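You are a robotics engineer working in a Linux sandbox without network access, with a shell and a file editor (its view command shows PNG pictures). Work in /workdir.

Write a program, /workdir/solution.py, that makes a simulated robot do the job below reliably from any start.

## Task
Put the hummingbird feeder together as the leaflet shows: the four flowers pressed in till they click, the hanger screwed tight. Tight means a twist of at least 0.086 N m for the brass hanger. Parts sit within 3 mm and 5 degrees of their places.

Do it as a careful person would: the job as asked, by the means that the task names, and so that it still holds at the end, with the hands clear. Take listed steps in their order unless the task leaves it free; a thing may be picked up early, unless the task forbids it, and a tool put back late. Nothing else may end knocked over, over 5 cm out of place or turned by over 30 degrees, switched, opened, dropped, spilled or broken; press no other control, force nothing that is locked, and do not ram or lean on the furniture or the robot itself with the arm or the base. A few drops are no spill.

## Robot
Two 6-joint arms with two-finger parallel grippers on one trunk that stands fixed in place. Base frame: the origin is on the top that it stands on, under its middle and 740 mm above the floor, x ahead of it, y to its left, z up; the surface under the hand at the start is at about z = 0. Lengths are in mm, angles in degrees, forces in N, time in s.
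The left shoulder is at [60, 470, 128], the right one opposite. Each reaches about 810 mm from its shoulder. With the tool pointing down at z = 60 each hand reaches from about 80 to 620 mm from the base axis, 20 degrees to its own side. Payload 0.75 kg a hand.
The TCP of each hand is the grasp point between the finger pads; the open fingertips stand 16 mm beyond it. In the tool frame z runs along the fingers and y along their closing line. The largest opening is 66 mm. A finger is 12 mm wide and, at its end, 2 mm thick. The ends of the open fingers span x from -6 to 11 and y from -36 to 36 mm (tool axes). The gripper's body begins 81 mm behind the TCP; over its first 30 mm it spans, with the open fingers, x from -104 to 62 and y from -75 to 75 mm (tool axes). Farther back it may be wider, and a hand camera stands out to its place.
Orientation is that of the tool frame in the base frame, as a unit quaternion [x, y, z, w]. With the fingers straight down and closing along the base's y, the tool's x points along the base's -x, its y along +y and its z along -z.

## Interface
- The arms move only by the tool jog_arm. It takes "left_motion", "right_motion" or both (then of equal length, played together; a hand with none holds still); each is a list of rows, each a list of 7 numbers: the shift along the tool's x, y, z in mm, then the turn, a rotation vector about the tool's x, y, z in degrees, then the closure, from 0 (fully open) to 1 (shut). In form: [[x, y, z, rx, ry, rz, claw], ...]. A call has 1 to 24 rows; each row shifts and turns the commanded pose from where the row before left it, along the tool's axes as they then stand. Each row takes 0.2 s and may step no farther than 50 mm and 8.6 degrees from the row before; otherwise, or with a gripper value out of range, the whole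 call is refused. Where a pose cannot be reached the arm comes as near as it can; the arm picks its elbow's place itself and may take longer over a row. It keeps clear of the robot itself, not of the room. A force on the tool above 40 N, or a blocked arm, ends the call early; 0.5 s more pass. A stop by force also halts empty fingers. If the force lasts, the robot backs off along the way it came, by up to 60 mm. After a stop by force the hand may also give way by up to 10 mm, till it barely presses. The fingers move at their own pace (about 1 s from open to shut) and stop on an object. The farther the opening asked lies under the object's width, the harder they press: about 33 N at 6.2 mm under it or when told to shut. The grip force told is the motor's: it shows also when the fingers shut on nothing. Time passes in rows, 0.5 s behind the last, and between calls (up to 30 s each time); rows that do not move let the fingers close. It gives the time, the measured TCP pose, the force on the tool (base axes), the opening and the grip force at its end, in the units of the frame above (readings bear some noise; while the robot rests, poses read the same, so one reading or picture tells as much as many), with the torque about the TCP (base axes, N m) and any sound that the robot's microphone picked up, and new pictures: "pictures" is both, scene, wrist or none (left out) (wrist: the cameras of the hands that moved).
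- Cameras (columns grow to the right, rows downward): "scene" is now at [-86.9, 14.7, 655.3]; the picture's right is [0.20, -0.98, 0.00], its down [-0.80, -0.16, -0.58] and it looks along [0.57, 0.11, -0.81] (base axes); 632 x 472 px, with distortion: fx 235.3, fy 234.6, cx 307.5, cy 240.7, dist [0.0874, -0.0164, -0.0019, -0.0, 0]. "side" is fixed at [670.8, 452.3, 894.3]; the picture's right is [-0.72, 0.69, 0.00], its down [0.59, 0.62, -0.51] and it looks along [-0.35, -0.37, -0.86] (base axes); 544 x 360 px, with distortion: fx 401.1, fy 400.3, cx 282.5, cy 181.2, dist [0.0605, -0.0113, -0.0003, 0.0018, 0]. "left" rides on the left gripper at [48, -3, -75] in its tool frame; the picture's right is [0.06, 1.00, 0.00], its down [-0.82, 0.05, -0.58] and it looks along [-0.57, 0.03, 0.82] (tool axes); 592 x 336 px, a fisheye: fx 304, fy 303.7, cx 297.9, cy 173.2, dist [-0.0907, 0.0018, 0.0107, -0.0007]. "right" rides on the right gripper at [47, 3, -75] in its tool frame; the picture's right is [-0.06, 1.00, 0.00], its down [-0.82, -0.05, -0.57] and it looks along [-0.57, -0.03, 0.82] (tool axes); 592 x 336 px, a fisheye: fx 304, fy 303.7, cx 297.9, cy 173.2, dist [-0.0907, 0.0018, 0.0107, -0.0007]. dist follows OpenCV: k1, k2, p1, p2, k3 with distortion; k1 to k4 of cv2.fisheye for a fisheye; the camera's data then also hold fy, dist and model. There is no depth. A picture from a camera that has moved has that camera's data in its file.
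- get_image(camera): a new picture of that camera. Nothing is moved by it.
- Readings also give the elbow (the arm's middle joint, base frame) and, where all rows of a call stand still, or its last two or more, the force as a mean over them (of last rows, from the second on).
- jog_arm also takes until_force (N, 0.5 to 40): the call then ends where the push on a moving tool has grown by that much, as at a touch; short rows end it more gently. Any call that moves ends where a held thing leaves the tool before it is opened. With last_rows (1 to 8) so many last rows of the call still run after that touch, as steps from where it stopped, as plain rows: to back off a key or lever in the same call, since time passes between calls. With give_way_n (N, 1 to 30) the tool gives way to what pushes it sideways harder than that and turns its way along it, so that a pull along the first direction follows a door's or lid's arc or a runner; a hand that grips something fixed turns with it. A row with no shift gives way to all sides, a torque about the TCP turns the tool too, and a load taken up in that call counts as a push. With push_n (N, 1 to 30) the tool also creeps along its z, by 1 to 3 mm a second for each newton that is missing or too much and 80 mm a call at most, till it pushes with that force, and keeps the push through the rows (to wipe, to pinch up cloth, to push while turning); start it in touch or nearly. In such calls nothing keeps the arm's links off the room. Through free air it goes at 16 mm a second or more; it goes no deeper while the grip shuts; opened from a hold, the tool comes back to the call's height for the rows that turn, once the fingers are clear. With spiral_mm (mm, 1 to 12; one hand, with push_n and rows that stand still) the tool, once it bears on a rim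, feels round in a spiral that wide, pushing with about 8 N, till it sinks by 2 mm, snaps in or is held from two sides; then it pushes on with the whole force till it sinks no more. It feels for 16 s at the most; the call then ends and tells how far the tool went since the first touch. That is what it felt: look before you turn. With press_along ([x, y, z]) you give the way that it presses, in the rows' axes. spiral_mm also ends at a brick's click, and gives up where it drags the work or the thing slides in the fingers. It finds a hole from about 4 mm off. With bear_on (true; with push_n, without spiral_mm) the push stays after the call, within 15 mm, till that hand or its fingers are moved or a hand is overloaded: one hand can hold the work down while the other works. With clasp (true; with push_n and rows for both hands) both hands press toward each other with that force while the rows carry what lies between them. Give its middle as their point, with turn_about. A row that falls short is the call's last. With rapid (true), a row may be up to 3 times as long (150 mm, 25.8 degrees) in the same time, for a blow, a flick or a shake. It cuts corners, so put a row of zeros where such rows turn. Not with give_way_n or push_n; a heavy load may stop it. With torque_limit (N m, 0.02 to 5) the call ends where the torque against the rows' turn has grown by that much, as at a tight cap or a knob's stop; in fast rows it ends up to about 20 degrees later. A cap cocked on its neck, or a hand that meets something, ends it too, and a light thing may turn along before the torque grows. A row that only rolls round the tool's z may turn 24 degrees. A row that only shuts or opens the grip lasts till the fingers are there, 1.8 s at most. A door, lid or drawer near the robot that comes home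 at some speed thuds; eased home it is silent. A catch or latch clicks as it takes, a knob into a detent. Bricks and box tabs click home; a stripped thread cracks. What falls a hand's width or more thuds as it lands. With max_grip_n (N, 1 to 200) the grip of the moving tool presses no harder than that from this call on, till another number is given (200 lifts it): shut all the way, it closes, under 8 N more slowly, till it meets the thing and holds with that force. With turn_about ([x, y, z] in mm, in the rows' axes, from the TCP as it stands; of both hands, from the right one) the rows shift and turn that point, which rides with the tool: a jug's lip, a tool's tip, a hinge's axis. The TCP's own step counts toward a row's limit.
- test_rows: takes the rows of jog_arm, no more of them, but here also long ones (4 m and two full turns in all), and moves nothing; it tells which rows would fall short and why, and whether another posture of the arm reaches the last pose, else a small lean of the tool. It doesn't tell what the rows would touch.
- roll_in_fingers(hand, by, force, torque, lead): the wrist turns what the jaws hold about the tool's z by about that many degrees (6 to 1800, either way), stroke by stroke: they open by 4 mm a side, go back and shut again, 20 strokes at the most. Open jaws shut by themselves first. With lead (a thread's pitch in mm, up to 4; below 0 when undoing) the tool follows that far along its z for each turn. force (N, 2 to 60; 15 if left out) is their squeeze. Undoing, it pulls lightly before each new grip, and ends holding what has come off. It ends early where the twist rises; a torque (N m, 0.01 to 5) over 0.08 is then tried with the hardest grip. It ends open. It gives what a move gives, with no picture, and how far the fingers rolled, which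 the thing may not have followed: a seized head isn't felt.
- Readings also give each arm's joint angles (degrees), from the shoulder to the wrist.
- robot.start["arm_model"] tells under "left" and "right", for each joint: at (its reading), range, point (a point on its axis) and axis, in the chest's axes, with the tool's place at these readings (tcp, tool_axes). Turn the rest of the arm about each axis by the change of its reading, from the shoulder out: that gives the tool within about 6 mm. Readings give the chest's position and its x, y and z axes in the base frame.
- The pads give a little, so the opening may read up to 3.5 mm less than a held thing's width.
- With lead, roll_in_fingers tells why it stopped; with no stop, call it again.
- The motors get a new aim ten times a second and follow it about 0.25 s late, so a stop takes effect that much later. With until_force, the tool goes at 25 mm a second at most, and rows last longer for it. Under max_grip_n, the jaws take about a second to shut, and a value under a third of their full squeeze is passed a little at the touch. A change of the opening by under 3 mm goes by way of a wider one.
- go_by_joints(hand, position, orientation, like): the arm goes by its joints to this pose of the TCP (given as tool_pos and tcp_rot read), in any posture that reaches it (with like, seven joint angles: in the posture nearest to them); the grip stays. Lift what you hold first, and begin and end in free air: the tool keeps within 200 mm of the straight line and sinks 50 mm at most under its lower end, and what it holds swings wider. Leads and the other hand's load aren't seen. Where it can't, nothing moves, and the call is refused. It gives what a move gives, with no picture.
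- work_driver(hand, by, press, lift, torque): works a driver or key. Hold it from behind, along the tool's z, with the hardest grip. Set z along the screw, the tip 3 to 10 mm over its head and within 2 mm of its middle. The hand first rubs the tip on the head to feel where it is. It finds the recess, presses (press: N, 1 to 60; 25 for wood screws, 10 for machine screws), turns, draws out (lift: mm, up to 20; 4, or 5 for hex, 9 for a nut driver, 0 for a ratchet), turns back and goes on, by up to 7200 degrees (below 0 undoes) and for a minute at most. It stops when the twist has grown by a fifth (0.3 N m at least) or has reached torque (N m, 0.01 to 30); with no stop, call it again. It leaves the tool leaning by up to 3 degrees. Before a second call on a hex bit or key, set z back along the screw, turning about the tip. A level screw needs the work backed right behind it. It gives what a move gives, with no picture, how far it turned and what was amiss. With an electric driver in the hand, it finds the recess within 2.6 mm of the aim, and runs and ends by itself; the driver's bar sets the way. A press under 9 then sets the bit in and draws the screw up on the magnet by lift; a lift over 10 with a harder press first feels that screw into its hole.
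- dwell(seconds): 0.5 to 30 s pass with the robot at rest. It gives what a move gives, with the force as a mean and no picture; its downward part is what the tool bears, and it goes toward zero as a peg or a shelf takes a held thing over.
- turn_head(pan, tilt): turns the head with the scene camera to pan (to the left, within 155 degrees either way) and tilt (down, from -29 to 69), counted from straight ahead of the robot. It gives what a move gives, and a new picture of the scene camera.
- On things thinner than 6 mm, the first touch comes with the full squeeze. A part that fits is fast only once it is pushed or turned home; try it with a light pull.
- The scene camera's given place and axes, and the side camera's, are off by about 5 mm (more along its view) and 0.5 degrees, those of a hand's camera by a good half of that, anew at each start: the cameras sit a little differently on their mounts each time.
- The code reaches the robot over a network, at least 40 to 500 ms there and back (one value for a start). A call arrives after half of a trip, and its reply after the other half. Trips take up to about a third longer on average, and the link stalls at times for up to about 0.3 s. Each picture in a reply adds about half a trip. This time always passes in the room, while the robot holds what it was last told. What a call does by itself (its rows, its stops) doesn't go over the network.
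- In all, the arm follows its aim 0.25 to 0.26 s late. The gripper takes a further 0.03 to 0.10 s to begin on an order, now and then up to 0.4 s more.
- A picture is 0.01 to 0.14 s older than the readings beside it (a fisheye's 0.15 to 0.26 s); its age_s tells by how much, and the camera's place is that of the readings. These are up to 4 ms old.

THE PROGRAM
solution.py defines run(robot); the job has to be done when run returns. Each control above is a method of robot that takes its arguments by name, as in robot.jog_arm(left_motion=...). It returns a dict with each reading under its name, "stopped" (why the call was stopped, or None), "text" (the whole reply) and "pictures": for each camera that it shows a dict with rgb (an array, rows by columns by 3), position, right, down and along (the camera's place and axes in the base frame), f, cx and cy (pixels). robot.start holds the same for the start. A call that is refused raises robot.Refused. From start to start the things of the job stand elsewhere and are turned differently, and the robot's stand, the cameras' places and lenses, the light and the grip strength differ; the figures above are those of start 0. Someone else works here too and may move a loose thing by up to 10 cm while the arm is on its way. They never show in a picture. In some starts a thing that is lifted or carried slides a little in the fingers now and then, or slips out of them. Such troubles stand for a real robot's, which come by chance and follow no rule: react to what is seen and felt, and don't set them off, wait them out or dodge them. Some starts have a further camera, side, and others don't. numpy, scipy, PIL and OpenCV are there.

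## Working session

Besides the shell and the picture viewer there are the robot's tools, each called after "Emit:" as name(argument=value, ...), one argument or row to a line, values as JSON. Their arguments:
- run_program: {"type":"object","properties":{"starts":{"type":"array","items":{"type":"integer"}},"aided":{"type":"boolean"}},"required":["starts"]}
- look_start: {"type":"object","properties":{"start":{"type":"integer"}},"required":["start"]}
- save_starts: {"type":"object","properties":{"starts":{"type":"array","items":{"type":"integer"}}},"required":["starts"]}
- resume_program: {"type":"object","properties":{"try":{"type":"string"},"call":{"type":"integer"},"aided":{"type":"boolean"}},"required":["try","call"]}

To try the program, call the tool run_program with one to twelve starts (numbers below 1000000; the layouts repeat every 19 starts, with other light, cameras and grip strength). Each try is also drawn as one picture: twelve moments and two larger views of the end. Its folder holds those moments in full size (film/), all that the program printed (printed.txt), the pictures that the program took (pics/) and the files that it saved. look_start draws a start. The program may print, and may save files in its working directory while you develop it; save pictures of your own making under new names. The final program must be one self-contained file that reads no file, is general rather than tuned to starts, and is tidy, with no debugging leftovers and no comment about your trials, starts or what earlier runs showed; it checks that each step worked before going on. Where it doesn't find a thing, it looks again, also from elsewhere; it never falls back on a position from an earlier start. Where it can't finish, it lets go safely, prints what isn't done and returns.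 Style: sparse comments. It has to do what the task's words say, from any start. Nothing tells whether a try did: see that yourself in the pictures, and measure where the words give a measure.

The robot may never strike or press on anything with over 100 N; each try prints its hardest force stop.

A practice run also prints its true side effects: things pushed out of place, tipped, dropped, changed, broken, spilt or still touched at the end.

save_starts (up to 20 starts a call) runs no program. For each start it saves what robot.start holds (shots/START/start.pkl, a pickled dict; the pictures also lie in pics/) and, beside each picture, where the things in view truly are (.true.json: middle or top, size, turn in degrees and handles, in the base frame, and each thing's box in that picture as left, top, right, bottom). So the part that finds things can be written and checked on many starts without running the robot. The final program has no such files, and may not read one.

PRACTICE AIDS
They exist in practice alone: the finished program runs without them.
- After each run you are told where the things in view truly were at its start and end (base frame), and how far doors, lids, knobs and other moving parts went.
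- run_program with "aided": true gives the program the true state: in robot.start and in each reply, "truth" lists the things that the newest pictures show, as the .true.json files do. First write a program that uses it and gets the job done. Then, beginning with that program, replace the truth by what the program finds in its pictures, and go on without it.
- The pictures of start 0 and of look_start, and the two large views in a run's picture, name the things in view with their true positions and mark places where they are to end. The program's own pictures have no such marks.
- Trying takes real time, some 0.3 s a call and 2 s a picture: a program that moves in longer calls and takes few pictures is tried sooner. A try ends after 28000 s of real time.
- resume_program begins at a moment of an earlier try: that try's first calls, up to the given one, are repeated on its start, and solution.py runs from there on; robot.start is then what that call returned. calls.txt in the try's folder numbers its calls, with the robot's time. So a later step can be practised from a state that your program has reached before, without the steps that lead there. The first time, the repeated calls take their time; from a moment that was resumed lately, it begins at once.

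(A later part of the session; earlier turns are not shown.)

```bash
cd /workdir && cat src/e_room.py
```

```text
# ---------------------------------------------------------------- the table

CELL = 3.0
LEANING = 0.45   # the leaflet leans back by more than this
VIEWPOINTS = ((10, 0), (35, 0), (25, 40), (25, -40))   # lean and yaw of a hand that looks for a part
XS, YS = np.arange(-30, 1000, CELL), np.arange(-780, 780, CELL)


def from_above(view, image, z):
    return view.sample(image, view.project(lattice(XS, YS, z)).reshape(len(XS), len(YS), 2))


def square(size):
    return np.ones((int(size / CELL),) * 2, np.uint8)


def pressure(gaps, margin):
    return (excess(margin, gaps) ** 2).sum(axis=-1)


class Room:
    """What stands where, and how the hands can move among it."""

    def __init__(self, arms):
        self.arms = arms
        self.loose, self.feeder = [], []
        self.board = self.table = self.tall = None
        # The trunk and the arms' feet, as (x, y, radius, top).
        self.fixtures = [(0, 0, 45, 900)]
        self.fixtures += [(*arm.chain.shoulder[:2], *size) for arm in arms for size in ((105, 30), (65, 175))]

    @property
    def things(self):
        return self.feeder + self.loose

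    @property
    def base(self):
        """What the next part goes on."""
        return self.feeder[:2][-1]

    def partner(self, arm):
        return self.arms[1 - self.arms.index(arm)]

    def place(self, thing, pose):
        """Notes a thing's new pose; the parts of the feeder move as one."""
        change = pose * thing.pose.inv()
        for part in self.feeder if thing in self.feeder else []:
            part.pose = change * part.pose
        thing.pose = pose

    def fitted(self, kind):
        return [part for part in self.feeder if part.kind is kind]

    def seats(self, kind):
        points = self.feeder[1].pose(PORTS) if kind is FLOWER else [self.feeder[0].pose.p]
        return [Pose(point * LEVEL + kind.seat * UP) for point in points
                if all(norm((point - part.pose.p) * LEVEL) > 20 for part in self.fitted(kind))]

    def started(self, thing):
        """True for a flower in a port or the hanger on the rod, which have yet to be made fast."""
        kind, pose = thing.kind, thing.pose
        return (kind in (FLOWER, HANGER) and len(self.feeder) > 1 and pose.tilt < 15 and pose.p[2] < kind.mouth - 2
                and any(norm((pose.p - seat.p) * [1, 1, 0.5]) < 7 for seat in self.seats(kind)))

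    def supports(self, point, doubt):
        outside = self.from_board(point[None])[0] - 4
        heights = [0] * bool(outside > -doubt) + [BOARD_TOP] * bool(outside < doubt)
        if len(self.feeder) > 1 and norm((point - self.feeder[0].pose.p) * LEVEL) < 80 + doubt:
            heights += [FLOWER.mouth] + [kind.seat + 2 for kind in STEPS[1:] if self.seats(kind)][:1]
        return heights

    def chart(self, view):
        """Finds the table top, and takes wide stretches that are not plain table (the leaflet, the wall) as tall."""
        shades = np.log(cv2.GaussianBlur(view.rgb, (0, 0), 1) + 0.1 * view.light)
        slope = np.hypot(*np.gradient(shades, axis=(0, 1))).max(axis=2)
        usual = np.median(view.sample(slope, view.project(lattice(range(120, 480, 10), range(-300, 300, 10), 0))))
        labels = ndimage.label(cv2.morphologyEx(np.uint8(slope < max(3 * usual, 0.015)), cv2.MORPH_OPEN, disc(7)))[0]
        plain = np.uint8(labels == 1 + np.argmax(np.bincount(labels.ravel())[1:])) * np.uint8(255)
        outline = cv2.convexHull(cv2.findNonZero(from_above(view, plain, 0)))
        self.table = cv2.fillConvexPoly(np.zeros((len(XS), len(YS)), np.uint8), outline, 1)
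        other = from_above(view, ~plain & ~view.hidden, 0) > 127
        for thing in self.things:
            other &= np.hypot(XS[:, None] - thing.pose.p[0], YS - thing.pose.p[1]) > thing.kind.radius
        tall = cv2.erode(cv2.morphologyEx(np.uint8(other), cv2.MORPH_OPEN, square(270)), disc(5))
        tall[XS < 400] = 0
        self.tall = np.minimum(cv2.distanceTransform(1 - tall, cv2.DIST_L2, 5) * CELL, 500)

    def find_board(self, view):
        wood = np.uint8(from_above(view, view.mask('wood'), BOARD_TOP) > 127) & self.table & (self.tall > 0)
        wood = cv2.morphologyEx(cv2.morphologyEx(wood, cv2.MORPH_CLOSE, disc(7)), cv2.MORPH_OPEN, disc(17))
        outlines = cv2.findContours(wood, cv2.RETR_EXTERNAL, cv2.CHAIN_APPROX_SIMPLE)[0]
        for outline in sorted(outlines, key=cv2.contourArea):
            corners = np.array([XS[0], YS[0]]) + CELL * cv2.boxPoints(cv2.minAreaRect(outline))[:, ::-1]
            sides = np.array(sorted(np.diff(corners[:3], axis=0), key=norm, reverse=True))
            if abs(norm(sides) - 2 * BOARD_HALF).max() < 45:
                self.board = upright([*corners.mean(axis=0), 0], heading(sides[0]))
                self.refit_board(view)

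    def refit_board(self, view):
        options = dict(slack=(8, 8, 0.3), tilt=0.2, spin=2)
        fits = fit(view, BOARD, self.board, **options), search(view, BOARD, [self.board], 45, **options)
        found = max(fits, key=Fit.merit)
        if found.good(0.5, 60):
            self.board = upright(found.pose.p * LEVEL, found.pose.yaw)

    def from_tall(self, points):
        if self.tall is None:
            return np.full(points.shape[:-1], 500.0)
        cells = (points[..., 1::-1] - [YS[0], XS[0]]) / CELL
        return View.sample(self.tall, cells.reshape(-1, *cells.shape[-2:]), outside=500).reshape(points.shape[:-1])

    def from_board(self, points):
        if self.board is None:
            return np.full(points.shape[:-1], 500.0)
        outside = abs(self.board.inv()(points)[..., :2]) - BOARD_HALF
        return norm(excess(outside)) + np.minimum(outside.max(axis=-1), 0)

    def leads(self, view, kind):
        """Points toward which the view shows a patch like that kind's, the clearest first."""
        inner, outer = kind.footprint
        ticks = np.arange(-int(outer / CELL) - 8, int(outer / CELL) + 9) * CELL
        r = np.hypot(ticks, ticks[:, None])
        core, guard = (r >= inner) & (r <= outer), (r > outer + 10) & (r < outer + 22)
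        colour = from_above(view, view.mask(kind.shape.colour) & ~view.hidden, kind.marks[0])
        score = cv2.filter2D(np.float32(colour) / 255, -1, core / core.sum() - guard / guard.sum())
        score *= self.table & (self.tall > 0) & (XS[:, None] < 700)
        points = []
        while score.max() > 0.15 and len(points) < 9:
            i, j = np.unravel_index(np.argmax(score), score.shape)
            points.append(np.array([XS[i], YS[j], kind.marks[0]]))
            score[np.hypot(XS[:, None] - XS[i], YS - YS[j]) < outer + 12] = 0
        return points

    def isolate(self, view, thing):
        """The view without whatever might be taken for that thing or might hide it."""
        others = [(other.kind.shape, other.pose) for other in self.things if other not in [thing] + self.feeder[:2]]
        return view.without([(shape, pose) for shape, pose in others if thing.shape.colour in ('red', shape.colour)])

    def unexplained(self, view, kinds, margin):
        """The view without the known things of those kinds' colour; the basin and the cover may lie on each other."""
        colour = kinds[0].shape.colour
        pieces = [(shape, thing.pose) for thing in self.things for shape in (thing.kind.shape, thing.kind.shape.inset)]
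        alike = [(shape, pose) for shape, pose in pieces if shape and shape.colour == colour != 'red']
        return view.without(alike, margin)

    def gaps(self, poses, outline, ignore=None):
        """For each pose of this outline of balls: its gap to the table, then to each thing in the room."""
        points, radii = np.float32(poses(outline[:, :3])), outline[:, 3]
        x, y, z = np.moveaxis(points, -1, 0)

        def gap(level, top):
            return (np.maximum(level, z - top) - radii).min(axis=-1)

        def to_post(cx, cy, radius, top):
            return gap(np.hypot(x - cx, y - cy) - radius, top)

        gaps = [gap(-np.inf, 0), gap(self.from_tall(points - LEANING * z[..., None] * EX) - 8, 290),
                gap(self.from_board(points), BOARD_TOP)] + [to_post(*fixture) for fixture in self.fixtures]
        for thing in self.things:
            if thing is not ignore and not (ignore in self.feeder and thing in self.feeder):
                discs = [(r, *thing.pose(height * UP)) for r, height in thing.kind.outline]
                slant = norm(thing.pose.axis[:2])
                gaps.append(np.min([to_post(cx, cy, r, cz + r * slant) for r, cx, cy, cz in discs], axis=0))
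        return np.stack(gaps, axis=-1)

    def touches(self, pose, outline):
        return self.gaps(pose, outline)[2:].min() < 0

    def on_feeder(self, thing):
        return norm((thing.pose(thing.shape.points) - self.feeder[0].pose.p) * LEVEL).min() < BASIN.radius

    def gap_to_partner(self, arm, poses, outline):
        other = self.partner(arm)
        hand, (_, _, joints) = other.balls(), other.chain.frames(other.q + other.bias)
        body = np.vstack([np.c_[other.pose(hand[:, :3]), hand[:, 3]], balls(rod(joints[2], joints[3], 8), 45)])
        if other.held:
            body = np.vstack([body - [0, 0, sinking, 0] for sinking in (0, 20, 40)])
        distance, nearest = cKDTree(body[:, :3]).query(poses(outline[:, :3]))
        return (distance - body[nearest, 3] - outline[:, 3]).min(axis=-1)[..., None]

    def travel(self, arm, goal):
        """Goes up, across and down; no higher than needed, so that what slips does not fall far."""
        chain, outline = arm.chain, arm.balls()
        start, end = arm.q + arm.bias, chain.joints(goal)
        if not chain.allows(end - arm.bias, 1.5):
            raise Setback(f'the {arm.side} arm cannot reach')
        ends = chain.pose(np.array([start, end]))
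        all_known = len(self.things) == 1 + sum(kind.count for kind in STEPS)
        floor = 25 if arm.held and all_known else 115
        routes = []
        for height in range(0, 331, 22):
            raised = chain.within_reach(ends.shifted(excess(height, ends.p[:, 2:]) * UP))
            tops = chain.joints(raised, np.array([start[5], end[5]]))
            way = np.linspace(*tops, 16), np.linspace(start, tops[0], 4), np.linspace(end, tops[1], 4)
            poses = chain.pose(np.vstack(way))
            gaps = np.c_[self.gaps(poses, outline, arm.held), self.gap_to_partner(arm, poses, outline)]
            across, legs, given = gaps[:16].min(axis=0), gaps[16:].min(axis=0), gaps[[16, 20]].min(axis=0)
            cost = (height + pressure(across[:1], floor) + pressure(across[1:], 28)
                    + 10 * pressure(legs, np.minimum(given, 15)))
            clear = np.minimum(across, legs + 3) > np.minimum(given - 2, 0)
            if clear.all() and chain.allows(tops - arm.bias, 1.5).all():
                routes.append((cost, [top for top, q in zip(tops, (start, end)) if abs(top - q).max() > 0.1] + [end]))
        if not routes:
            raise Setback(f'no clear way for the {arm.side} arm')
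        arm.follow(np.array(min(routes, key=lambda route: route[0])[1]))

    def face(self, arm, point, distance, lean, yaw=0):
        """Brings the hand's camera to look at the point, as nearly from that side as there is room."""
        yaws, leans, farther = combinations(np.arange(-90, 91, 15), np.arange(-30, 56, 5), [0, 35, 70])
        R = hand_turn(heading(point - arm.chain.shoulder) + yaws, leans)
        hands = Pose(point - apply(R, arm.mount.p + np.outer(distance + farther, SIGHT)), R)
        gaps = np.c_[self.gaps(hands, arm.balls(), arm.held), self.gap_to_partner(arm, hands, arm.balls())]
        sight = balls(arm.mount.p + np.outer(np.linspace(0, distance - 35, 12), SIGHT), 0)
        cost = (arm.chain.strain(hands) + ((leans - lean) / 8) ** 2 + ((yaws - yaw) / 25) ** 2 + (farther / 30) ** 2
                + pressure(gaps[:, :1], 110) / 50 + pressure(gaps[:, 1:], 40) / 50
                + pressure(self.gap_to_partner(arm, hands, sight), 20) / 20)
        cost[(gaps.min(axis=1) < 8) | (gaps[:, -1] < 25)] = np.inf
        if np.isinf(cost.min()):
            raise Setback(f'the {arm.side} hand has no room to look')
        self.travel(arm, hands[np.argmin(cost)])

    def park(self, *arms):
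        """The hand that is farther from the feeder leaves first."""
        for arm in sorted(arms, key=lambda arm: -sum(norm(arm.pose.p - part.pose.p) for part in self.feeder)):
            if abs(arm.q + arm.bias - arm.chain.joints(arm.home)).max() > 8:
                self.travel(arm, arm.home)
            if not arm.in_step:
                arm.go_home_by_joints()
            if not arm.grip:
                arm.opening = OPENING


class Finder:
    """Keeps the room up to date: the head camera gives leads, and a hand's camera follows them up."""

    def __init__(self, robot, room):
        self.robot, self.room = robot, room
        self.calibration = Calibration(room.arms)
        self.hints, self.viewpoint = [], VIEWPOINTS[0]
        self.basin_seen = self.fallen = False

    def missing(self, kinds):
        if BASIN in kinds:
            return [] if self.basin_seen else [BASIN]
        return [kind for kind in kinds if sum(thing.kind is kind for thing in self.room.things) < kind.count]

    def forget(self, thing):
        if thing in self.room.feeder:
            self.basin_seen, self.room.feeder[0].place = False, None
        elif thing in self.room.loose:
            self.room.loose.remove(thing)
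        self.hints.append((thing.kind, thing.pose(thing.shape.middle)))

    def survey(self, needed, groups=([BASIN], [COVER], [CUP], [FLOWER, HANGER])):
        room = self.room
        room.park(*room.arms)
        view = View(self.robot.turn_head(pan=0, tilt=55)['pictures']['scene']).without_robot()
        room.chart(view)
        if room.board is None:
            room.find_board(view)
        for thing in room.feeder[:1] + room.loose:
            held = any(arm.held is thing for arm in room.arms)
            if not (held or room.started(thing) or self.still_there(view, thing)):
                self.forget(thing)
        hints, self.hints = self.hints, []
        for kinds in groups:
            for point in self.places_to_look(view, kinds, [point for kind, point in hints if kind in kinds], needed):
                if not self.missing(kinds):
                    break
                self.inspect(point, kinds)
            if not room.feeder:
                raise Setback('the basin is not to be seen')

    def still_there(self, view, thing):
        marks = view.project(thing.pose(np.outer(thing.kind.marks, UP)))
        return any(norm(view.project(point) - marks).min() < 8 for point in self.room.leads(view, thing.kind))

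    def places_to_look(self, view, kinds, hints, needed):
        room = self.room
        for point in room.leads(room.unexplained(view, kinds, 5), kinds[-1]):
            if room.unexplained(view, kinds, 6).shows(view.project([point]))[0]:
                yield point
        yield from hints
        if room.board is not None and HANGER in kinds:
            yield from room.board([[-55, 0, 30], [55, 0, 30]])
        for point in sorted(lattice(range(150, 601, 150), range(-450, 451, 150), 15), key=lambda p: norm(p - 300 * EX)):
            if BASIN not in kinds and (needed not in kinds or any(thing.kind is needed for thing in room.loose)):
                break
            if room.from_tall(point[None])[0] > 0 and room.gaps(Pose(point), balls(20 * UP, 0))[3:8].min() > 20:
                yield point

    def inspect(self, point, kinds):
        room = self.room
        arm = min(room.arms, key=lambda arm: norm(point - arm.chain.shoulder) + 1000 * bool(arm.held))
        lean, yaw = self.viewpoint
        room.face(arm, point, *((290, 30) if BASIN in kinds else (240, lean)), yaw)
        view = arm.look()
        if room.from_board(point[None])[0] < 80:
            room.refit_board(view)
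        while self.missing(kinds):
            rest = room.unexplained(view, kinds, 3)
            spots = [spot for spot in room.leads(rest, self.missing(kinds)[-1])
                     if angle(spot - view.pose.p, point - view.pose.p) < 26]
            sightings = (recognise(rest, self.missing(kinds), spot, room, self.fallen) for spot in spots[:4])
            kind, found = next(filter(None, sightings), (None, None))
            if kind is None:
                break
            if kind is not BASIN:
                room.loose.append(Thing(kind, found.pose))
            elif not room.feeder:
                room.feeder.append(Thing(kind, upright(found.pose.p * LEVEL, found.pose.yaw)))
            self.basin_seen |= kind is BASIN
            self.register(room.feeder[0] if kind is BASIN else room.loose[-1], [(arm, view, found)])

    def register(self, thing, sights):
        """Takes a thing's pose from (arm, view, fit) triples; True if they also served to calibrate the arms."""
        for _, _, found in sights:
            spin = (found.pose.inv() * thing.pose).yaw
            found.pose = found.pose * upright([0, 0, 0], spin - wrap(spin, thing.kind.period))
        pose = sights[0][2].pose
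        on_table = thing.kind is BASIN or thing.kind is COVER and pose.p[2] < 8 and pose.tilt < 4
        used = on_table and self.calibration.add(thing, sights)
        if on_table:
            pose = self.calibration.pose(thing.place) if used else upright(pose.p * LEVEL, pose.yaw)
        self.room.place(thing, pose)
        return used

    def calibrate(self):
        """Each hand looks at its own fingers, then both look at the basin together from several sides."""
        room = self.room
        room.park(*room.arms)
        for arm in room.arms:
            arm.find_fingers()
        room.feeder, self.basin_seen, self.calibration = [], False, Calibration(room.arms)
        self.survey(None, [[BASIN]])
        basin = room.feeder[0]
        for yaw, lean in ((0, 30), (-35, 35), (35, 25)):
            for arm in room.arms:
                room.face(arm, basin.pose(20 * UP), 290, lean, yaw)
            views = [(arm, arm.look()) for arm in room.arms]
            sights = [(arm, view, turned_right(view, BASIN, locate(view, basin, 120, tilt=8))) for arm, view in views]
            if not all(found.good(0.6, 100) for _, _, found in sights) or not self.register(basin, sights):
                raise Setback('the views of the basin do not agree')
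```

```bash
cd /workdir && grep -h "== end\|TOUCH\|Not done" v/mock_a.txt v/mock_b.txt | head -20; cp solution.py old/solution_023.py; rm -rf old/src_023; cp -r src old/src_023
```

```text
   TOUCH 132 right flower -2.4 [214.89 -23.04  54.33] flower
== end 0 on 8 turned 1656 clock 736 calls 322 pics 150 real 49 bias err 0.3
== end 2 on 8 turned 1631 clock 709 calls 315 pics 152 real 57 bias err 0.4
   TOUCH 229 left pole -11.9 [161.33 -27.89 136.43] hanger
   TOUCH 230 left pole -2.7 [161.32 -28.   136.36] hanger
   TOUCH 235 left pole -7.1 [161.73 -28.78 136.59] None
   TOUCH 240 left pole -17.3 [160.64 -28.   136.53] hanger
   TOUCH 245 left pole -7.4 [160.25 -27.34 136.42] None
   TOUCH 250 left pole -16.8 [161.89 -27.59 136.18] hanger
   TOUCH 255 left pole -6.1 [162.11 -28.46 136.09] None
   TOUCH 260 left pole -5.1 [160.91 -27.98 135.77] hanger
   TOUCH 265 left pole -21.2 [161.33 -27.71 135.52] hanger
   TOUCH 273 left pole -5.9 [161.83 -27.43 134.66] hanger
   TOUCH 276 left pole -11.4 [161.91 -28.47 134.48] hanger
   TOUCH 284 left pole -5.3 [161.38 -27.56 133.95] hanger
   TOUCH 285 left pole -17.4 [161.33 -27.62 133.94] hanger
   TOUCH 290 left pole -6.1 [161.4  -27.71 133.67] None
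== end 1 on 8 turned 1629 clock 678 calls 302 pics 140 real 40 bias err 0.45
== end 3 on 8 turned 1628 clock 647 calls 287 pics 133 real 44 bias err 0.34
```

Emit:
run_program(
  starts=[3081,3082,3083,3084,3085,3086,3087,3088,3089,3090,3091,3092],
)

```text
start 3081: the program ran to its end; ended at 645 s after 445 calls; force stops 0; side effects: none; picture: runs/023_start3081/film.png
truly, at the start (base frame, mm): feeder basin middle [412.0, 108.0, 39.0], turned 106.0 degrees; feeder cover middle [366.0, 336.0, 14.0], turned -11.0 degrees; ant guard cup middle [229.0, 131.0, 11.0], turned -50.0 degrees; brass hanger middle [492.0, -130.0, 58.0], turned -130.0 degrees; feeder flower middle [176.0, -215.0, 12.0], turned -58.0 degrees; feeder flower middle [481.0, -51.0, 12.0], turned 12.0 degrees; feeder flower middle [196.0, 10.0, 12.0], turned 7.0 degrees; feeder flower middle [249.0, 30.0, 12.0], turned -80.0 degrees; drying board middle [429.0, -213.0, 14.0], turned -112.0 degrees; feeder leaflet middle [679.0, 279.0, 133.0], turned -86.0 degrees
truly, at the end (base frame, mm): feeder basin middle [233.0, -42.0, 39.0], turned 74.0 degrees; feeder cover middle [233.0, -42.0, 34.0], turned -46.0 degrees; ant guard cup middle [233.0, -41.0, 59.0], turned -74.0 degrees; brass hanger middle [233.0, -42.0, 111.0], turned -149.0 degrees; feeder flower middle [267.0, -77.0, 35.0], turned -38.0 degrees; feeder flower middle [200.0, -7.0, 35.0], turned -72.0 degrees; feeder flower middle [268.0, -9.0, 35.0], turned -40.0 degrees; feeder flower middle [199.0, -75.0, 35.0], turned -115.0 degrees; drying board middle [429.0, -213.0, 14.0], turned -112.0 degrees; feeder leaflet middle [679.0, 279.0, 133.0], turned -86.0 degrees
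The cover is in, seen 0.7 mm from its place.
The flower is in, seen 1.3 mm from its place.
The flower is in, seen 1.3 mm from its place.
The flower is in, seen 0.7 mm from its place.
The flower is in, seen 0.9 mm from its place.
The ant guard cup is in, seen 1.2 mm from its place.
The hanger is in, seen 0.4 mm from its place.
The feeder is put together.

start 3082: the program ran to its end; ended at 735 s after 425 calls; force stops 0; side effects: none; picture: runs/023_start3082/film.png
truly, at the start (base frame, mm): feeder basin middle [379.0, 40.0, 39.0], turned -40.0 degrees; feeder cover middle [366.0, 303.0, 14.0], turned -106.0 degrees; ant guard cup middle [195.0, 213.0, 11.0], turned -179.0 degrees; brass hanger middle [321.0, -431.0, 7.0], turned -8.0 degrees; feeder flower middle [200.0, -162.0, 12.0], turned 3.0 degrees; feeder flower middle [488.0, -372.0, 12.0], turned -152.0 degrees; feeder flower middle [174.0, -216.0, 12.0], turned -8.0 degrees; feeder flower middle [458.0, -152.0, 12.0], turned 34.0 degrees; drying board middle [351.0, -271.0, 14.0], turned -89.0 degrees; feeder leaflet middle [709.0, 126.0, 133.0], turned -89.0 degrees
truly, at the end (base frame, mm): feeder basin middle [231.0, -8.0, 39.0], turned -78.0 degrees; feeder cover middle [232.0, -8.0, 34.0], turned -167.0 degrees; ant guard cup middle [231.0, -8.0, 59.0], turned 119.0 degrees; brass hanger middle [231.0, -8.0, 111.0], turned 28.0 degrees; feeder flower middle [185.0, -19.0, 35.0], turned -13.0 degrees; feeder flower middle [221.0, 39.0, 35.0], turned -93.0 degrees; feeder flower middle [278.0, 3.0, 35.0], turned -27.0 degrees; feeder flower middle [242.0, -55.0, 35.0], turned 62.0 degrees; drying board middle [351.0, -271.0, 14.0], turned -89.0 degrees
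The cover is in, seen 0.7 mm from its place.
The flower is in, seen 0.9 mm from its place.
The flower is in, seen 0.5 mm from its place.
The flower is in, seen 0.6 mm from its place.
The flower is in, seen 0.4 mm from its place.
The ant guard cup is in, seen 1.1 mm from its place.
The hanger is in, seen 0.5 mm from its place.
The feeder is put together.

start 3083: the program ran to its end; ended at 834 s after 449 calls; force stops 0; side effects: none; picture: runs/023_start3083/film.png
truly, at the start (base frame, mm): feeder basin middle [372.0, 87.0, 39.0], turned 138.0 degrees; feeder cover middle [456.0, 388.0, 14.0], turned -61.0 degrees; ant guard cup middle [256.0, 344.0, 11.0], turned 160.0 degrees; brass hanger middle [382.0, -141.0, 58.0], turned 88.0 degrees; feeder flower middle [460.0, -356.0, 12.0], turned -163.0 degrees; feeder flower middle [238.0, -177.0, 12.0], turned 126.0 degrees; feeder flower middle [503.0, -161.0, 12.0], turned 90.0 degrees; feeder flower middle [499.0, -267.0, 12.0], turned -137.0 degrees; drying board middle [352.0, -197.0, 14.0], turned -95.0 degrees; feeder leaflet middle [692.0, 228.0, 133.0], turned -94.0 degrees
truly, at the end (base frame, mm): feeder basin middle [225.0, 6.0, 39.0], turned 110.0 degrees; feeder cover middle [226.0, 5.0, 34.0], turned -130.0 degrees; ant guard cup middle [226.0, 6.0, 59.0], turned 107.0 degrees; brass hanger middle [225.0, 6.0, 111.0], turned 36.0 degrees; feeder flower middle [263.0, -25.0, 35.0], turned -88.0 degrees; feeder flower middle [257.0, 42.0, 35.0], turned 4.0 degrees; feeder flower middle [189.0, 36.0, 35.0], turned -160.0 degrees; feeder flower middle [195.0, -31.0, 35.0], turned -102.0 degrees; drying board middle [352.0, -197.0, 14.0], turned -95.0 degrees
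The cover is in, seen 0.9 mm from its place.
Setback: the flower is not where it was
The flower is in, seen 1.0 mm from its place.
The flower is in, seen 1.5 mm from its place.
The flower is in, seen 1.1 mm from its place.
The flower is in, seen 1.3 mm from its place.
The ant guard cup is in, seen 0.2 mm from its place.
The hanger is in, seen 0.3 mm from its place.
The feeder is put together.

start 3084: the program ran to its end; ended at 587 s after 406 calls; force stops 0; side effects: none; picture: runs/023_start3084/film.png
truly, at the start (base frame, mm): feeder basin middle [402.0, -95.0, 39.0], turned 88.0 degrees; feeder cover middle [380.0, 143.0, 14.0], turned 132.0 degrees; ant guard cup middle [154.0, 179.0, 11.0], turned 168.0 degrees; brass hanger middle [209.0, -300.0, 42.0], turned 160.0 degrees; feeder flower middle [211.0, -140.0, 12.0], turned 142.0 degrees; feeder flower middle [481.0, -364.0, 12.0], turned -77.0 degrees; feeder flower middle [262.0, -198.0, 12.0], turned -69.0 degrees; feeder flower middle [428.0, -288.0, 12.0], turned -46.0 degrees; drying board middle [320.0, -330.0, 14.0], turned -90.0 degrees; feeder leaflet middle [618.0, -67.0, 133.0], turned -92.0 degrees
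truly, at the end (base frame, mm): feeder basin middle [208.0, -8.0, 39.0], turned 93.0 degrees; feeder cover middle [207.0, -8.0, 34.0], turned 93.0 degrees; ant guard cup middle [208.0, -8.0, 59.0], turned -159.0 degrees; brass hanger middle [208.0, -8.0, 111.0], turned -146.0 degrees; feeder flower middle [209.0, -56.0, 35.0], turned 119.0 degrees; feeder flower middle [159.0, -10.0, 35.0], turned 11.0 degrees; feeder flower middle [255.0, -6.0, 35.0], turned -124.0 degrees; feeder flower middle [205.0, 40.0, 35.0], turned 53.0 degrees; drying board middle [320.0, -330.0, 14.0], turned -90.0 degrees
The cover is in, seen 1.1 mm from its place.
The flower is in, seen 1.1 mm from its place.
The flower is in, seen 0.4 mm from its place.
The flower is in, seen 0.5 mm from its place.
The flower is in, seen 1.1 mm from its place.
The ant guard cup is in, seen 1.7 mm from its place.
The hanger is in, seen 0.7 mm from its place.
The feeder is put together.

start 3085: the program ran to its end; ended at 654 s after 394 calls; force stops 0; side effects: none; picture: runs/023_start3085/film.png
truly, at the start (base frame, mm): feeder basin middle [218.0, 49.0, 39.0], turned -102.0 degrees; feeder cover middle [316.0, 280.0, 14.0], turned -101.0 degrees; ant guard cup middle [143.0, 259.0, 11.0], turned 160.0 degrees; brass hanger middle [237.0, -204.0, 58.0], turned 92.0 degrees; feeder flower middle [547.0, -119.0, 12.0], turned 24.0 degrees; feeder flower middle [409.0, -61.0, 12.0], turned 84.0 degrees; feeder flower middle [240.0, -124.0, 12.0], turned 91.0 degrees; feeder flower middle [384.0, 0.0, 12.0], turned 168.0 degrees; feeder leaflet middle [584.0, 268.0, 133.0], turned -86.0 degrees; drying board middle [283.0, -272.0, 14.0], turned -90.0 degrees
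truly, at the end (base frame, mm): feeder basin middle [219.0, -18.0, 39.0], turned -123.0 degrees; feeder cover middle [219.0, -19.0, 34.0], turned -153.0 degrees; ant guard cup middle [219.0, -19.0, 59.0], turned 124.0 degrees; brass hanger middle [219.0, -18.0, 111.0], turned 29.0 degrees; feeder flower middle [262.0, 3.0, 35.0], turned 29.0 degrees; feeder flower middle [241.0, -62.0, 35.0], turned 105.0 degrees; feeder flower middle [176.0, -41.0, 35.0], turned 27.0 degrees; feeder flower middle [197.0, 24.0, 35.0], turned 124.0 degrees; drying board middle [283.0, -272.0, 14.0], turned -90.0 degrees; feeder leaflet middle [584.0, 268.0, 133.0], turned -86.0 degrees
The cover is in, seen 0.9 mm from its place.
The flower is in, seen 0.5 mm from its place.
The flower is in, seen 0.6 mm from its place.
The flower is in, seen 0.6 mm from its place.
The flower is in, seen 1.4 mm from its place.
The ant guard cup is in, seen 0.5 mm from its place.
The hanger is in, seen 0.4 mm from its place.
The feeder is put together.

start 3086: the program ran to its end; ended at 603 s after 432 calls; force stops 0; side effects: none; picture: runs/023_start3086/film.png
truly, at the start (base frame, mm): feeder basin middle [444.0, 166.0, 39.0], turned -71.0 degrees; feeder cover middle [345.0, 431.0, 14.0], turned -59.0 degrees; ant guard cup middle [204.0, 234.0, 11.0], turned -2.0 degrees; brass hanger middle [411.0, -219.0, 58.0], turned 21.0 degrees; feeder flower middle [389.0, 11.0, 12.0], turned 12.0 degrees; feeder flower middle [128.0, -64.0, 12.0], turned -155.0 degrees; feeder flower middle [373.0, -383.0, 12.0], turned -146.0 degrees; feeder flower middle [530.0, -27.0, 12.0], turned 88.0 degrees; drying board middle [370.0, -180.0, 14.0], turned -90.0 degrees;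 feeder leaflet middle [704.0, 168.0, 133.0], turned -85.0 degrees
truly, at the end (base frame, mm): feeder basin middle [227.0, -23.0, 39.0], turned -123.0 degrees; feeder cover middle [228.0, -23.0, 34.0], turned -154.0 degrees; ant guard cup middle [228.0, -23.0, 59.0], turned -61.0 degrees; brass hanger middle [227.0, -22.0, 111.0], turned 13.0 degrees; feeder flower middle [249.0, -66.0, 35.0], turned 2.0 degrees; feeder flower middle [207.0, 20.0, 35.0], turned -141.0 degrees; feeder flower middle [271.0, -2.0, 35.0], turned -124.0 degrees; feeder flower middle [185.0, -44.0, 35.0], turned 86.0 degrees; drying board middle [371.0, -181.0, 14.0], turned -90.0 degrees
The cover is in, seen 0.9 mm from its place.
The flower is in, seen 0.4 mm from its place.
The flower is in, seen 0.7 mm from its place.
The flower is in, seen 1.6 mm from its place.
The flower is in, seen 1.4 mm from its place.
The ant guard cup is in, seen 1.2 mm from its place.
Setback: the hanger has left the fingers
The hanger is in, seen 1.9 mm from its place.
The feeder is put together.

start 3087: the program ran to its end; ended at 639 s after 424 calls; force stops 0; side effects: none; picture: runs/023_start3087/film.png
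truly, at the start (base frame, mm): feeder basin middle [391.0, 4.0, 39.0], turned 167.0 degrees; feeder cover middle [192.0, 300.0, 14.0], turned 137.0 degrees; ant guard cup middle [224.0, 36.0, 11.0], turned 179.0 degrees; brass hanger middle [490.0, -255.0, 42.0], turned -160.0 degrees; feeder flower middle [362.0, -145.0, 12.0], turned 90.0 degrees; feeder flower middle [214.0, -115.0, 12.0], turned -31.0 degrees; feeder flower middle [150.0, -229.0, 12.0], turned -36.0 degrees; feeder flower middle [480.0, -183.0, 12.0], turned 129.0 degrees; drying board middle [370.0, -280.0, 14.0], turned -90.0 degrees; feeder leaflet middle [702.0, 88.0, 133.0], turned -88.0 degrees
truly, at the end (base frame, mm): feeder basin middle [199.0, -112.0, 39.0], turned 160.0 degrees; feeder cover middle [199.0, -113.0, 34.0], turned 128.0 degrees; ant guard cup middle [199.0, -112.0, 59.0], turned 177.0 degrees; brass hanger middle [199.0, -112.0, 111.0], turned -154.0 degrees; feeder flower middle [229.0, -150.0, 35.0], turned 89.0 degrees; feeder flower middle [161.0, -142.0, 35.0], turned -28.0 degrees; feeder flower middle [169.0, -75.0, 35.0], turned -93.0 degrees; feeder flower middle [237.0, -83.0, 35.0], turned -139.0 degrees; drying board middle [370.0, -280.0, 14.0], turned -90.0 degrees
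The cover is in, seen 0.8 mm from its place.
The flower is in, seen 0.9 mm from its place.
The flower is in, seen 0.2 mm from its place.
Setback: the flower is not where it was
The flower is in, seen 1.0 mm from its place.
The flower is in, seen 1.3 mm from its place.
The ant guard cup is in, seen 0.7 mm from its place.
The hanger is in, seen 0.7 mm from its place.
The feeder is put together.

start 3088: the program ran to its end; ended at 729 s after 479 calls; force stops 0; side effects: none; picture: runs/023_start3088/film.png
truly, at the start (base frame, mm): feeder basin middle [364.0, 141.0, 39.0], turned 79.0 degrees; feeder cover middle [356.0, 435.0, 14.0], turned 165.0 degrees; ant guard cup middle [107.0, 106.0, 11.0], turned -176.0 degrees; brass hanger middle [265.0, -272.0, 42.0], turned 140.0 degrees; feeder flower middle [466.0, -219.0, 12.0], turned -164.0 degrees; feeder flower middle [279.0, -37.0, 12.0], turned -86.0 degrees; feeder flower middle [491.0, -27.0, 12.0], turned 52.0 degrees; feeder flower middle [291.0, -66.0, 11.0], turned 11.0 degrees; drying board middle [370.0, -180.0, 14.0], turned -90.0 degrees; feeder leaflet middle [679.0, 297.0, 133.0], turned -88.0 degrees
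truly, at the end (base frame, mm): feeder basin middle [217.0, -8.0, 39.0], turned 30.0 degrees; feeder cover middle [217.0, -8.0, 34.0], turned 87.0 degrees; ant guard cup middle [217.0, -8.0, 59.0], turned 177.0 degrees; brass hanger middle [217.0, -8.0, 111.0], turned -149.0 degrees; feeder flower middle [265.0, -10.0, 35.0], turned -138.0 degrees; feeder flower middle [220.0, 40.0, 35.0], turned -142.0 degrees; feeder flower middle [169.0, -5.0, 35.0], turned 43.0 degrees; feeder flower middle [215.0, -56.0, 35.0], turned 44.0 degrees; drying board middle [370.0, -180.0, 14.0], turned -90.0 degrees; feeder leaflet middle [679.0, 297.0, 133.0], turned -88.0 degrees
The cover is in, seen 0.9 mm from its place.
The flower is in, seen 1.2 mm from its place.
The flower is in, seen 1.7 mm from its place.
The flower is in, seen 0.8 mm from its place.
The flower is in, seen 0.4 mm from its place.
The ant guard cup is in, seen 0.9 mm from its place.
The hanger is in, seen 0.7 mm from its place.
The feeder is put together.

start 3089: the program ran to its end; ended at 612 s after 439 calls; force stops 0; side effects: none; picture: runs/023_start3089/film.png
truly, at the start (base frame, mm): feeder basin middle [433.0, 145.0, 39.0], turned 83.0 degrees; feeder cover middle [390.0, 398.0, 14.0], turned -159.0 degrees; ant guard cup middle [156.0, 196.0, 11.0], turned 71.0 degrees; brass hanger middle [485.0, -234.0, 58.0], turned -126.0 degrees; feeder flower middle [266.0, -10.0, 12.0], turned -16.0 degrees; feeder flower middle [353.0, -30.0, 12.0], turned -146.0 degrees; feeder flower middle [265.0, -308.0, 12.0], turned 59.0 degrees; feeder flower middle [174.0, -168.0, 12.0], turned -87.0 degrees; drying board middle [431.0, -217.0, 14.0], turned -99.0 degrees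; feeder leaflet middle [705.0, 127.0, 133.0], turned -92.0 degrees
truly, at the end (base frame, mm): feeder basin middle [223.0, -24.0, 39.0], turned 47.0 degrees; feeder cover middle [224.0, -25.0, 34.0], turned 108.0 degrees; ant guard cup middle [224.0, -25.0, 59.0], turned 27.0 degrees; brass hanger middle [223.0, -24.0, 111.0], turned -149.0 degrees; feeder flower middle [238.0, -71.0, 35.0], turned -72.0 degrees; feeder flower middle [269.0, -11.0, 35.0], turned -110.0 degrees; feeder flower middle [209.0, 21.0, 35.0], turned 91.0 degrees; feeder flower middle [178.0, -39.0, 35.0], turned -95.0 degrees; drying board middle [431.0, -217.0, 14.0], turned -99.0 degrees
The cover is in, seen 1.0 mm from its place.
The flower is in, seen 1.1 mm from its place.
The flower is in, seen 0.5 mm from its place.
The flower is in, seen 0.5 mm from its place.
The flower is in, seen 1.1 mm from its place.
The ant guard cup is in, seen 0.5 mm from its place.
The hanger is in, seen 0.4 mm from its place.
The feeder is put together.

start 3090: the program ran to its end; ended at 664 s after 410 calls; force stops 0; side effects: none; picture: runs/023_start3090/film.png
truly, at the start (base frame, mm): feeder basin middle [188.0, 85.0, 39.0], turned -94.0 degrees; feeder cover middle [296.0, 356.0, 14.0], turned 4.0 degrees; ant guard cup middle [158.0, 284.0, 11.0], turned -44.0 degrees; brass hanger middle [189.0, -114.0, 58.0], turned -100.0 degrees; feeder flower middle [305.0, -188.0, 12.0], turned 166.0 degrees; feeder flower middle [423.0, -194.0, 12.0], turned -106.0 degrees; feeder flower middle [356.0, 9.0, 12.0], turned 140.0 degrees; feeder flower middle [137.0, -300.0, 12.0], turned -11.0 degrees; feeder leaflet middle [532.0, 138.0, 133.0], turned -88.0 degrees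; drying board middle [188.0, -184.0, 14.0], turned -92.0 degrees
truly, at the end (base frame, mm): feeder basin middle [240.0, 25.0, 39.0], turned -125.0 degrees; feeder cover middle [241.0, 25.0, 34.0], turned -38.0 degrees; ant guard cup middle [241.0, 25.0, 59.0], turned -106.0 degrees; brass hanger middle [240.0, 25.0, 111.0], turned -150.0 degrees; feeder flower middle [211.0, -13.0, 35.0], turned 123.0 degrees; feeder flower middle [279.0, -4.0, 35.0], turned 8.0 degrees; feeder flower middle [270.0, 63.0, 35.0], turned -159.0 degrees; feeder flower middle [203.0, 55.0, 35.0], turned 18.0 degrees; drying board middle [188.0, -184.0, 14.0], turned -92.0 degrees; feeder leaflet middle [532.0, 138.0, 133.0], turned -88.0 degrees
The cover is in, seen 1.3 mm from its place.
The flower is in, seen 0.9 mm from its place.
The flower is in, seen 0.4 mm from its place.
The flower is in, seen 1.1 mm from its place.
The flower is in, seen 0.4 mm from its place.
The ant guard cup is in, seen 1.2 mm from its place.
The hanger is in, seen 0.3 mm from its place.
The feeder is put together.

start 3091: the program ran to its end; ended at 610 s after 415 calls; force stops 0; side effects: none; picture: runs/023_start3091/film.png
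truly, at the start (base frame, mm): feeder basin middle [313.0, 139.0, 39.0], turned 23.0 degrees; feeder cover middle [491.0, 415.0, 14.0], turned -10.0 degrees; ant guard cup middle [211.0, 311.0, 11.0], turned 120.0 degrees; brass hanger middle [408.0, -320.0, 42.0], turned 164.0 degrees; feeder flower middle [251.0, -240.0, 12.0], turned -22.0 degrees; feeder flower middle [516.0, -50.0, 12.0], turned -75.0 degrees; feeder flower middle [301.0, -316.0, 11.0], turned 151.0 degrees; feeder flower middle [537.0, 72.0, 12.0], turned -102.0 degrees; drying board middle [370.0, -180.0, 14.0], turned -90.0 degrees; feeder leaflet middle [712.0, 185.0, 133.0], turned -90.0 degrees
truly, at the end (base frame, mm): feeder basin middle [211.0, 15.0, 39.0], turned -19.0 degrees; feeder cover middle [211.0, 15.0, 34.0], turned -110.0 degrees; ant guard cup middle [211.0, 15.0, 59.0], turned 103.0 degrees; brass hanger middle [211.0, 15.0, 111.0], turned -150.0 degrees; feeder flower middle [195.0, -30.0, 35.0], turned 2.0 degrees; feeder flower middle [228.0, 60.0, 35.0], turned -45.0 degrees; feeder flower middle [256.0, -1.0, 35.0], turned 21.0 degrees; feeder flower middle [166.0, 32.0, 35.0], turned -160.0 degrees; drying board middle [370.0, -180.0, 14.0], turned -90.0 degrees
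Setback: the cover is not where it was
The cover is in, seen 1.0 mm from its place.
The flower is in, seen 0.8 mm from its place.
The flower is in, seen 1.0 mm from its place.
The flower is in, seen 1.9 mm from its place.
The flower is in, seen 0.4 mm from its place.
The ant guard cup is in, seen 0.8 mm from its place.
The hanger is in, seen 0.2 mm from its place.
The feeder is put together.

start 3092: the program ran to its end; ended at 603 s after 421 calls; force stops 0; side effects: none; picture: runs/023_start3092/film.png
truly, at the start (base frame, mm): feeder basin middle [391.0, 139.0, 39.0], turned -47.0 degrees; feeder cover middle [333.0, 458.0, 14.0], turned 11.0 degrees; ant guard cup middle [107.0, 206.0, 11.0], turned 146.0 degrees; brass hanger middle [277.0, -41.0, 42.0], turned 111.0 degrees; feeder flower middle [522.0, -113.0, 12.0], turned 160.0 degrees; feeder flower middle [480.0, -291.0, 12.0], turned -19.0 degrees; feeder flower middle [552.0, -35.0, 12.0], turned -150.0 degrees; feeder flower middle [536.0, -268.0, 12.0], turned 14.0 degrees; drying board middle [370.0, -180.0, 14.0], turned -90.0 degrees
truly, at the end (base frame, mm): feeder basin middle [211.0, 86.0, 39.0], turned -106.0 degrees; feeder cover middle [211.0, 87.0, 34.0], turned -78.0 degrees; ant guard cup middle [211.0, 87.0, 59.0], turned 95.0 degrees; brass hanger middle [211.0, 86.0, 111.0], turned 47.0 degrees; feeder flower middle [164.0, 77.0, 35.0], turned 177.0 degrees; feeder flower middle [221.0, 40.0, 35.0], turned 36.0 degrees; feeder flower middle [201.0, 134.0, 35.0], turned -174.0 degrees; feeder flower middle [258.0, 97.0, 35.0], turned 0.0 degrees; drying board middle [370.0, -180.0, 14.0], turned -90.0 degrees
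The cover is in, seen 0.5 mm from its place.
The flower is in, seen 1.0 mm from its place.
The flower is in, seen 0.9 mm from its place.
The flower is in, seen 0.7 mm from its place.
The flower is in, seen 0.6 mm from its place.
The ant guard cup is in, seen 0.7 mm from its place.
The hanger is in, seen 0.4 mm from its place.
The feeder is put together.
```

```bash
cd /workdir && cmp solution.py old/solution_023.py && echo same; ls runs | grep 023; ls runs/023_start3086; tail -n 75 runs/023_start3086/calls.txt | cut -c1-230; cat runs/023_start3086/printed.txt
```

```text
same
019_start3023
023_start3081
023_start3082
023_start3083
023_start3084
023_start3085
023_start3086
023_start3087
023_start3088
023_start3089
023_start3090
023_start3091
023_start3092
calls.txt
film
film.png
pics
printed.txt
solution.py
358 490.7 s jog_arm
359 492.1 s jog_arm
360 493.4 s jog_arm
361 496.4 s jog_arm
362 496.5 s get_image
363 497.9 s jog_arm
364 499.1 s jog_arm
365 500.5 s jog_arm
366 502.2 s jog_arm
367 503.8 s jog_arm
368 505.4 s jog_arm
369 507.0 s jog_arm
370 508.6 s jog_arm
371 510.1 s jog_arm
372 511.5 s jog_arm
373 512.9 s jog_arm
374 515.9 s jog_arm
375 516.0 s get_image
376 517.3 s jog_arm
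377 518.5 s jog_arm
378 519.6 s jog_arm
379 521.4 s jog_arm
380 523.2 s jog_arm
381 524.8 s jog_arm
382 526.3 s jog_arm
383 527.9 s jog_arm
384 529.5 s jog_arm
385 531.0 s jog_arm
386 532.4 s jog_arm
387 533.8 s jog_arm
388 536.8 s jog_arm
389 536.9 s get_image
390 538.2 s jog_arm
391 539.6 s jog_arm
392 541.3 s jog_arm
393 542.9 s jog_arm
394 544.5 s jog_arm
395 546.1 s jog_arm
396 547.7 s jog_arm
397 549.2 s jog_arm
398 550.6 s jog_arm
399 552.0 s jog_arm
400 554.9 s jog_arm
401 555.0 s get_image
402 556.3 s jog_arm
403 557.7 s jog_arm
404 559.5 s jog_arm
405 561.0 s jog_arm
406 562.6 s jog_arm
407 564.2 s jog_arm
408 565.7 s jog_arm
409 567.3 s jog_arm
410 568.7 s jog_arm
411 570.0 s jog_arm
412 573.0 s jog_arm
413 573.1 s get_image
414 574.4 s jog_arm
415 575.7 s jog_arm
416 577.5 s jog_arm
417 579.1 s jog_arm
418 580.1 s jog_arm
419 581.1 s jog_arm
420 582.1 s jog_arm
421 583.0 s jog_arm
422 584.0 s jog_arm
423 585.4 s jog_arm
424 586.5 s jog_arm
425 588.7 s jog_arm
426 588.8 s get_image
427 592.3 s jog_arm
428 596.0 s jog_arm
429 596.1 s get_image
430 596.2 s get_image
431 600.1 s jog_arm
432 603.4 s jog_arm
The cover is in, seen 0.9 mm from its place.
The flower is in, seen 0.4 mm from its place.
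The flower is in, seen 0.7 mm from its place.
The flower is in, seen 1.6 mm from its place.
The flower is in, seen 1.4 mm from its place.
The ant guard cup is in, seen 1.2 mm from its place.
Setback: the hanger has left the fingers
The hanger is in, seen 1.9 mm from its place.
The feeder is put together.
```

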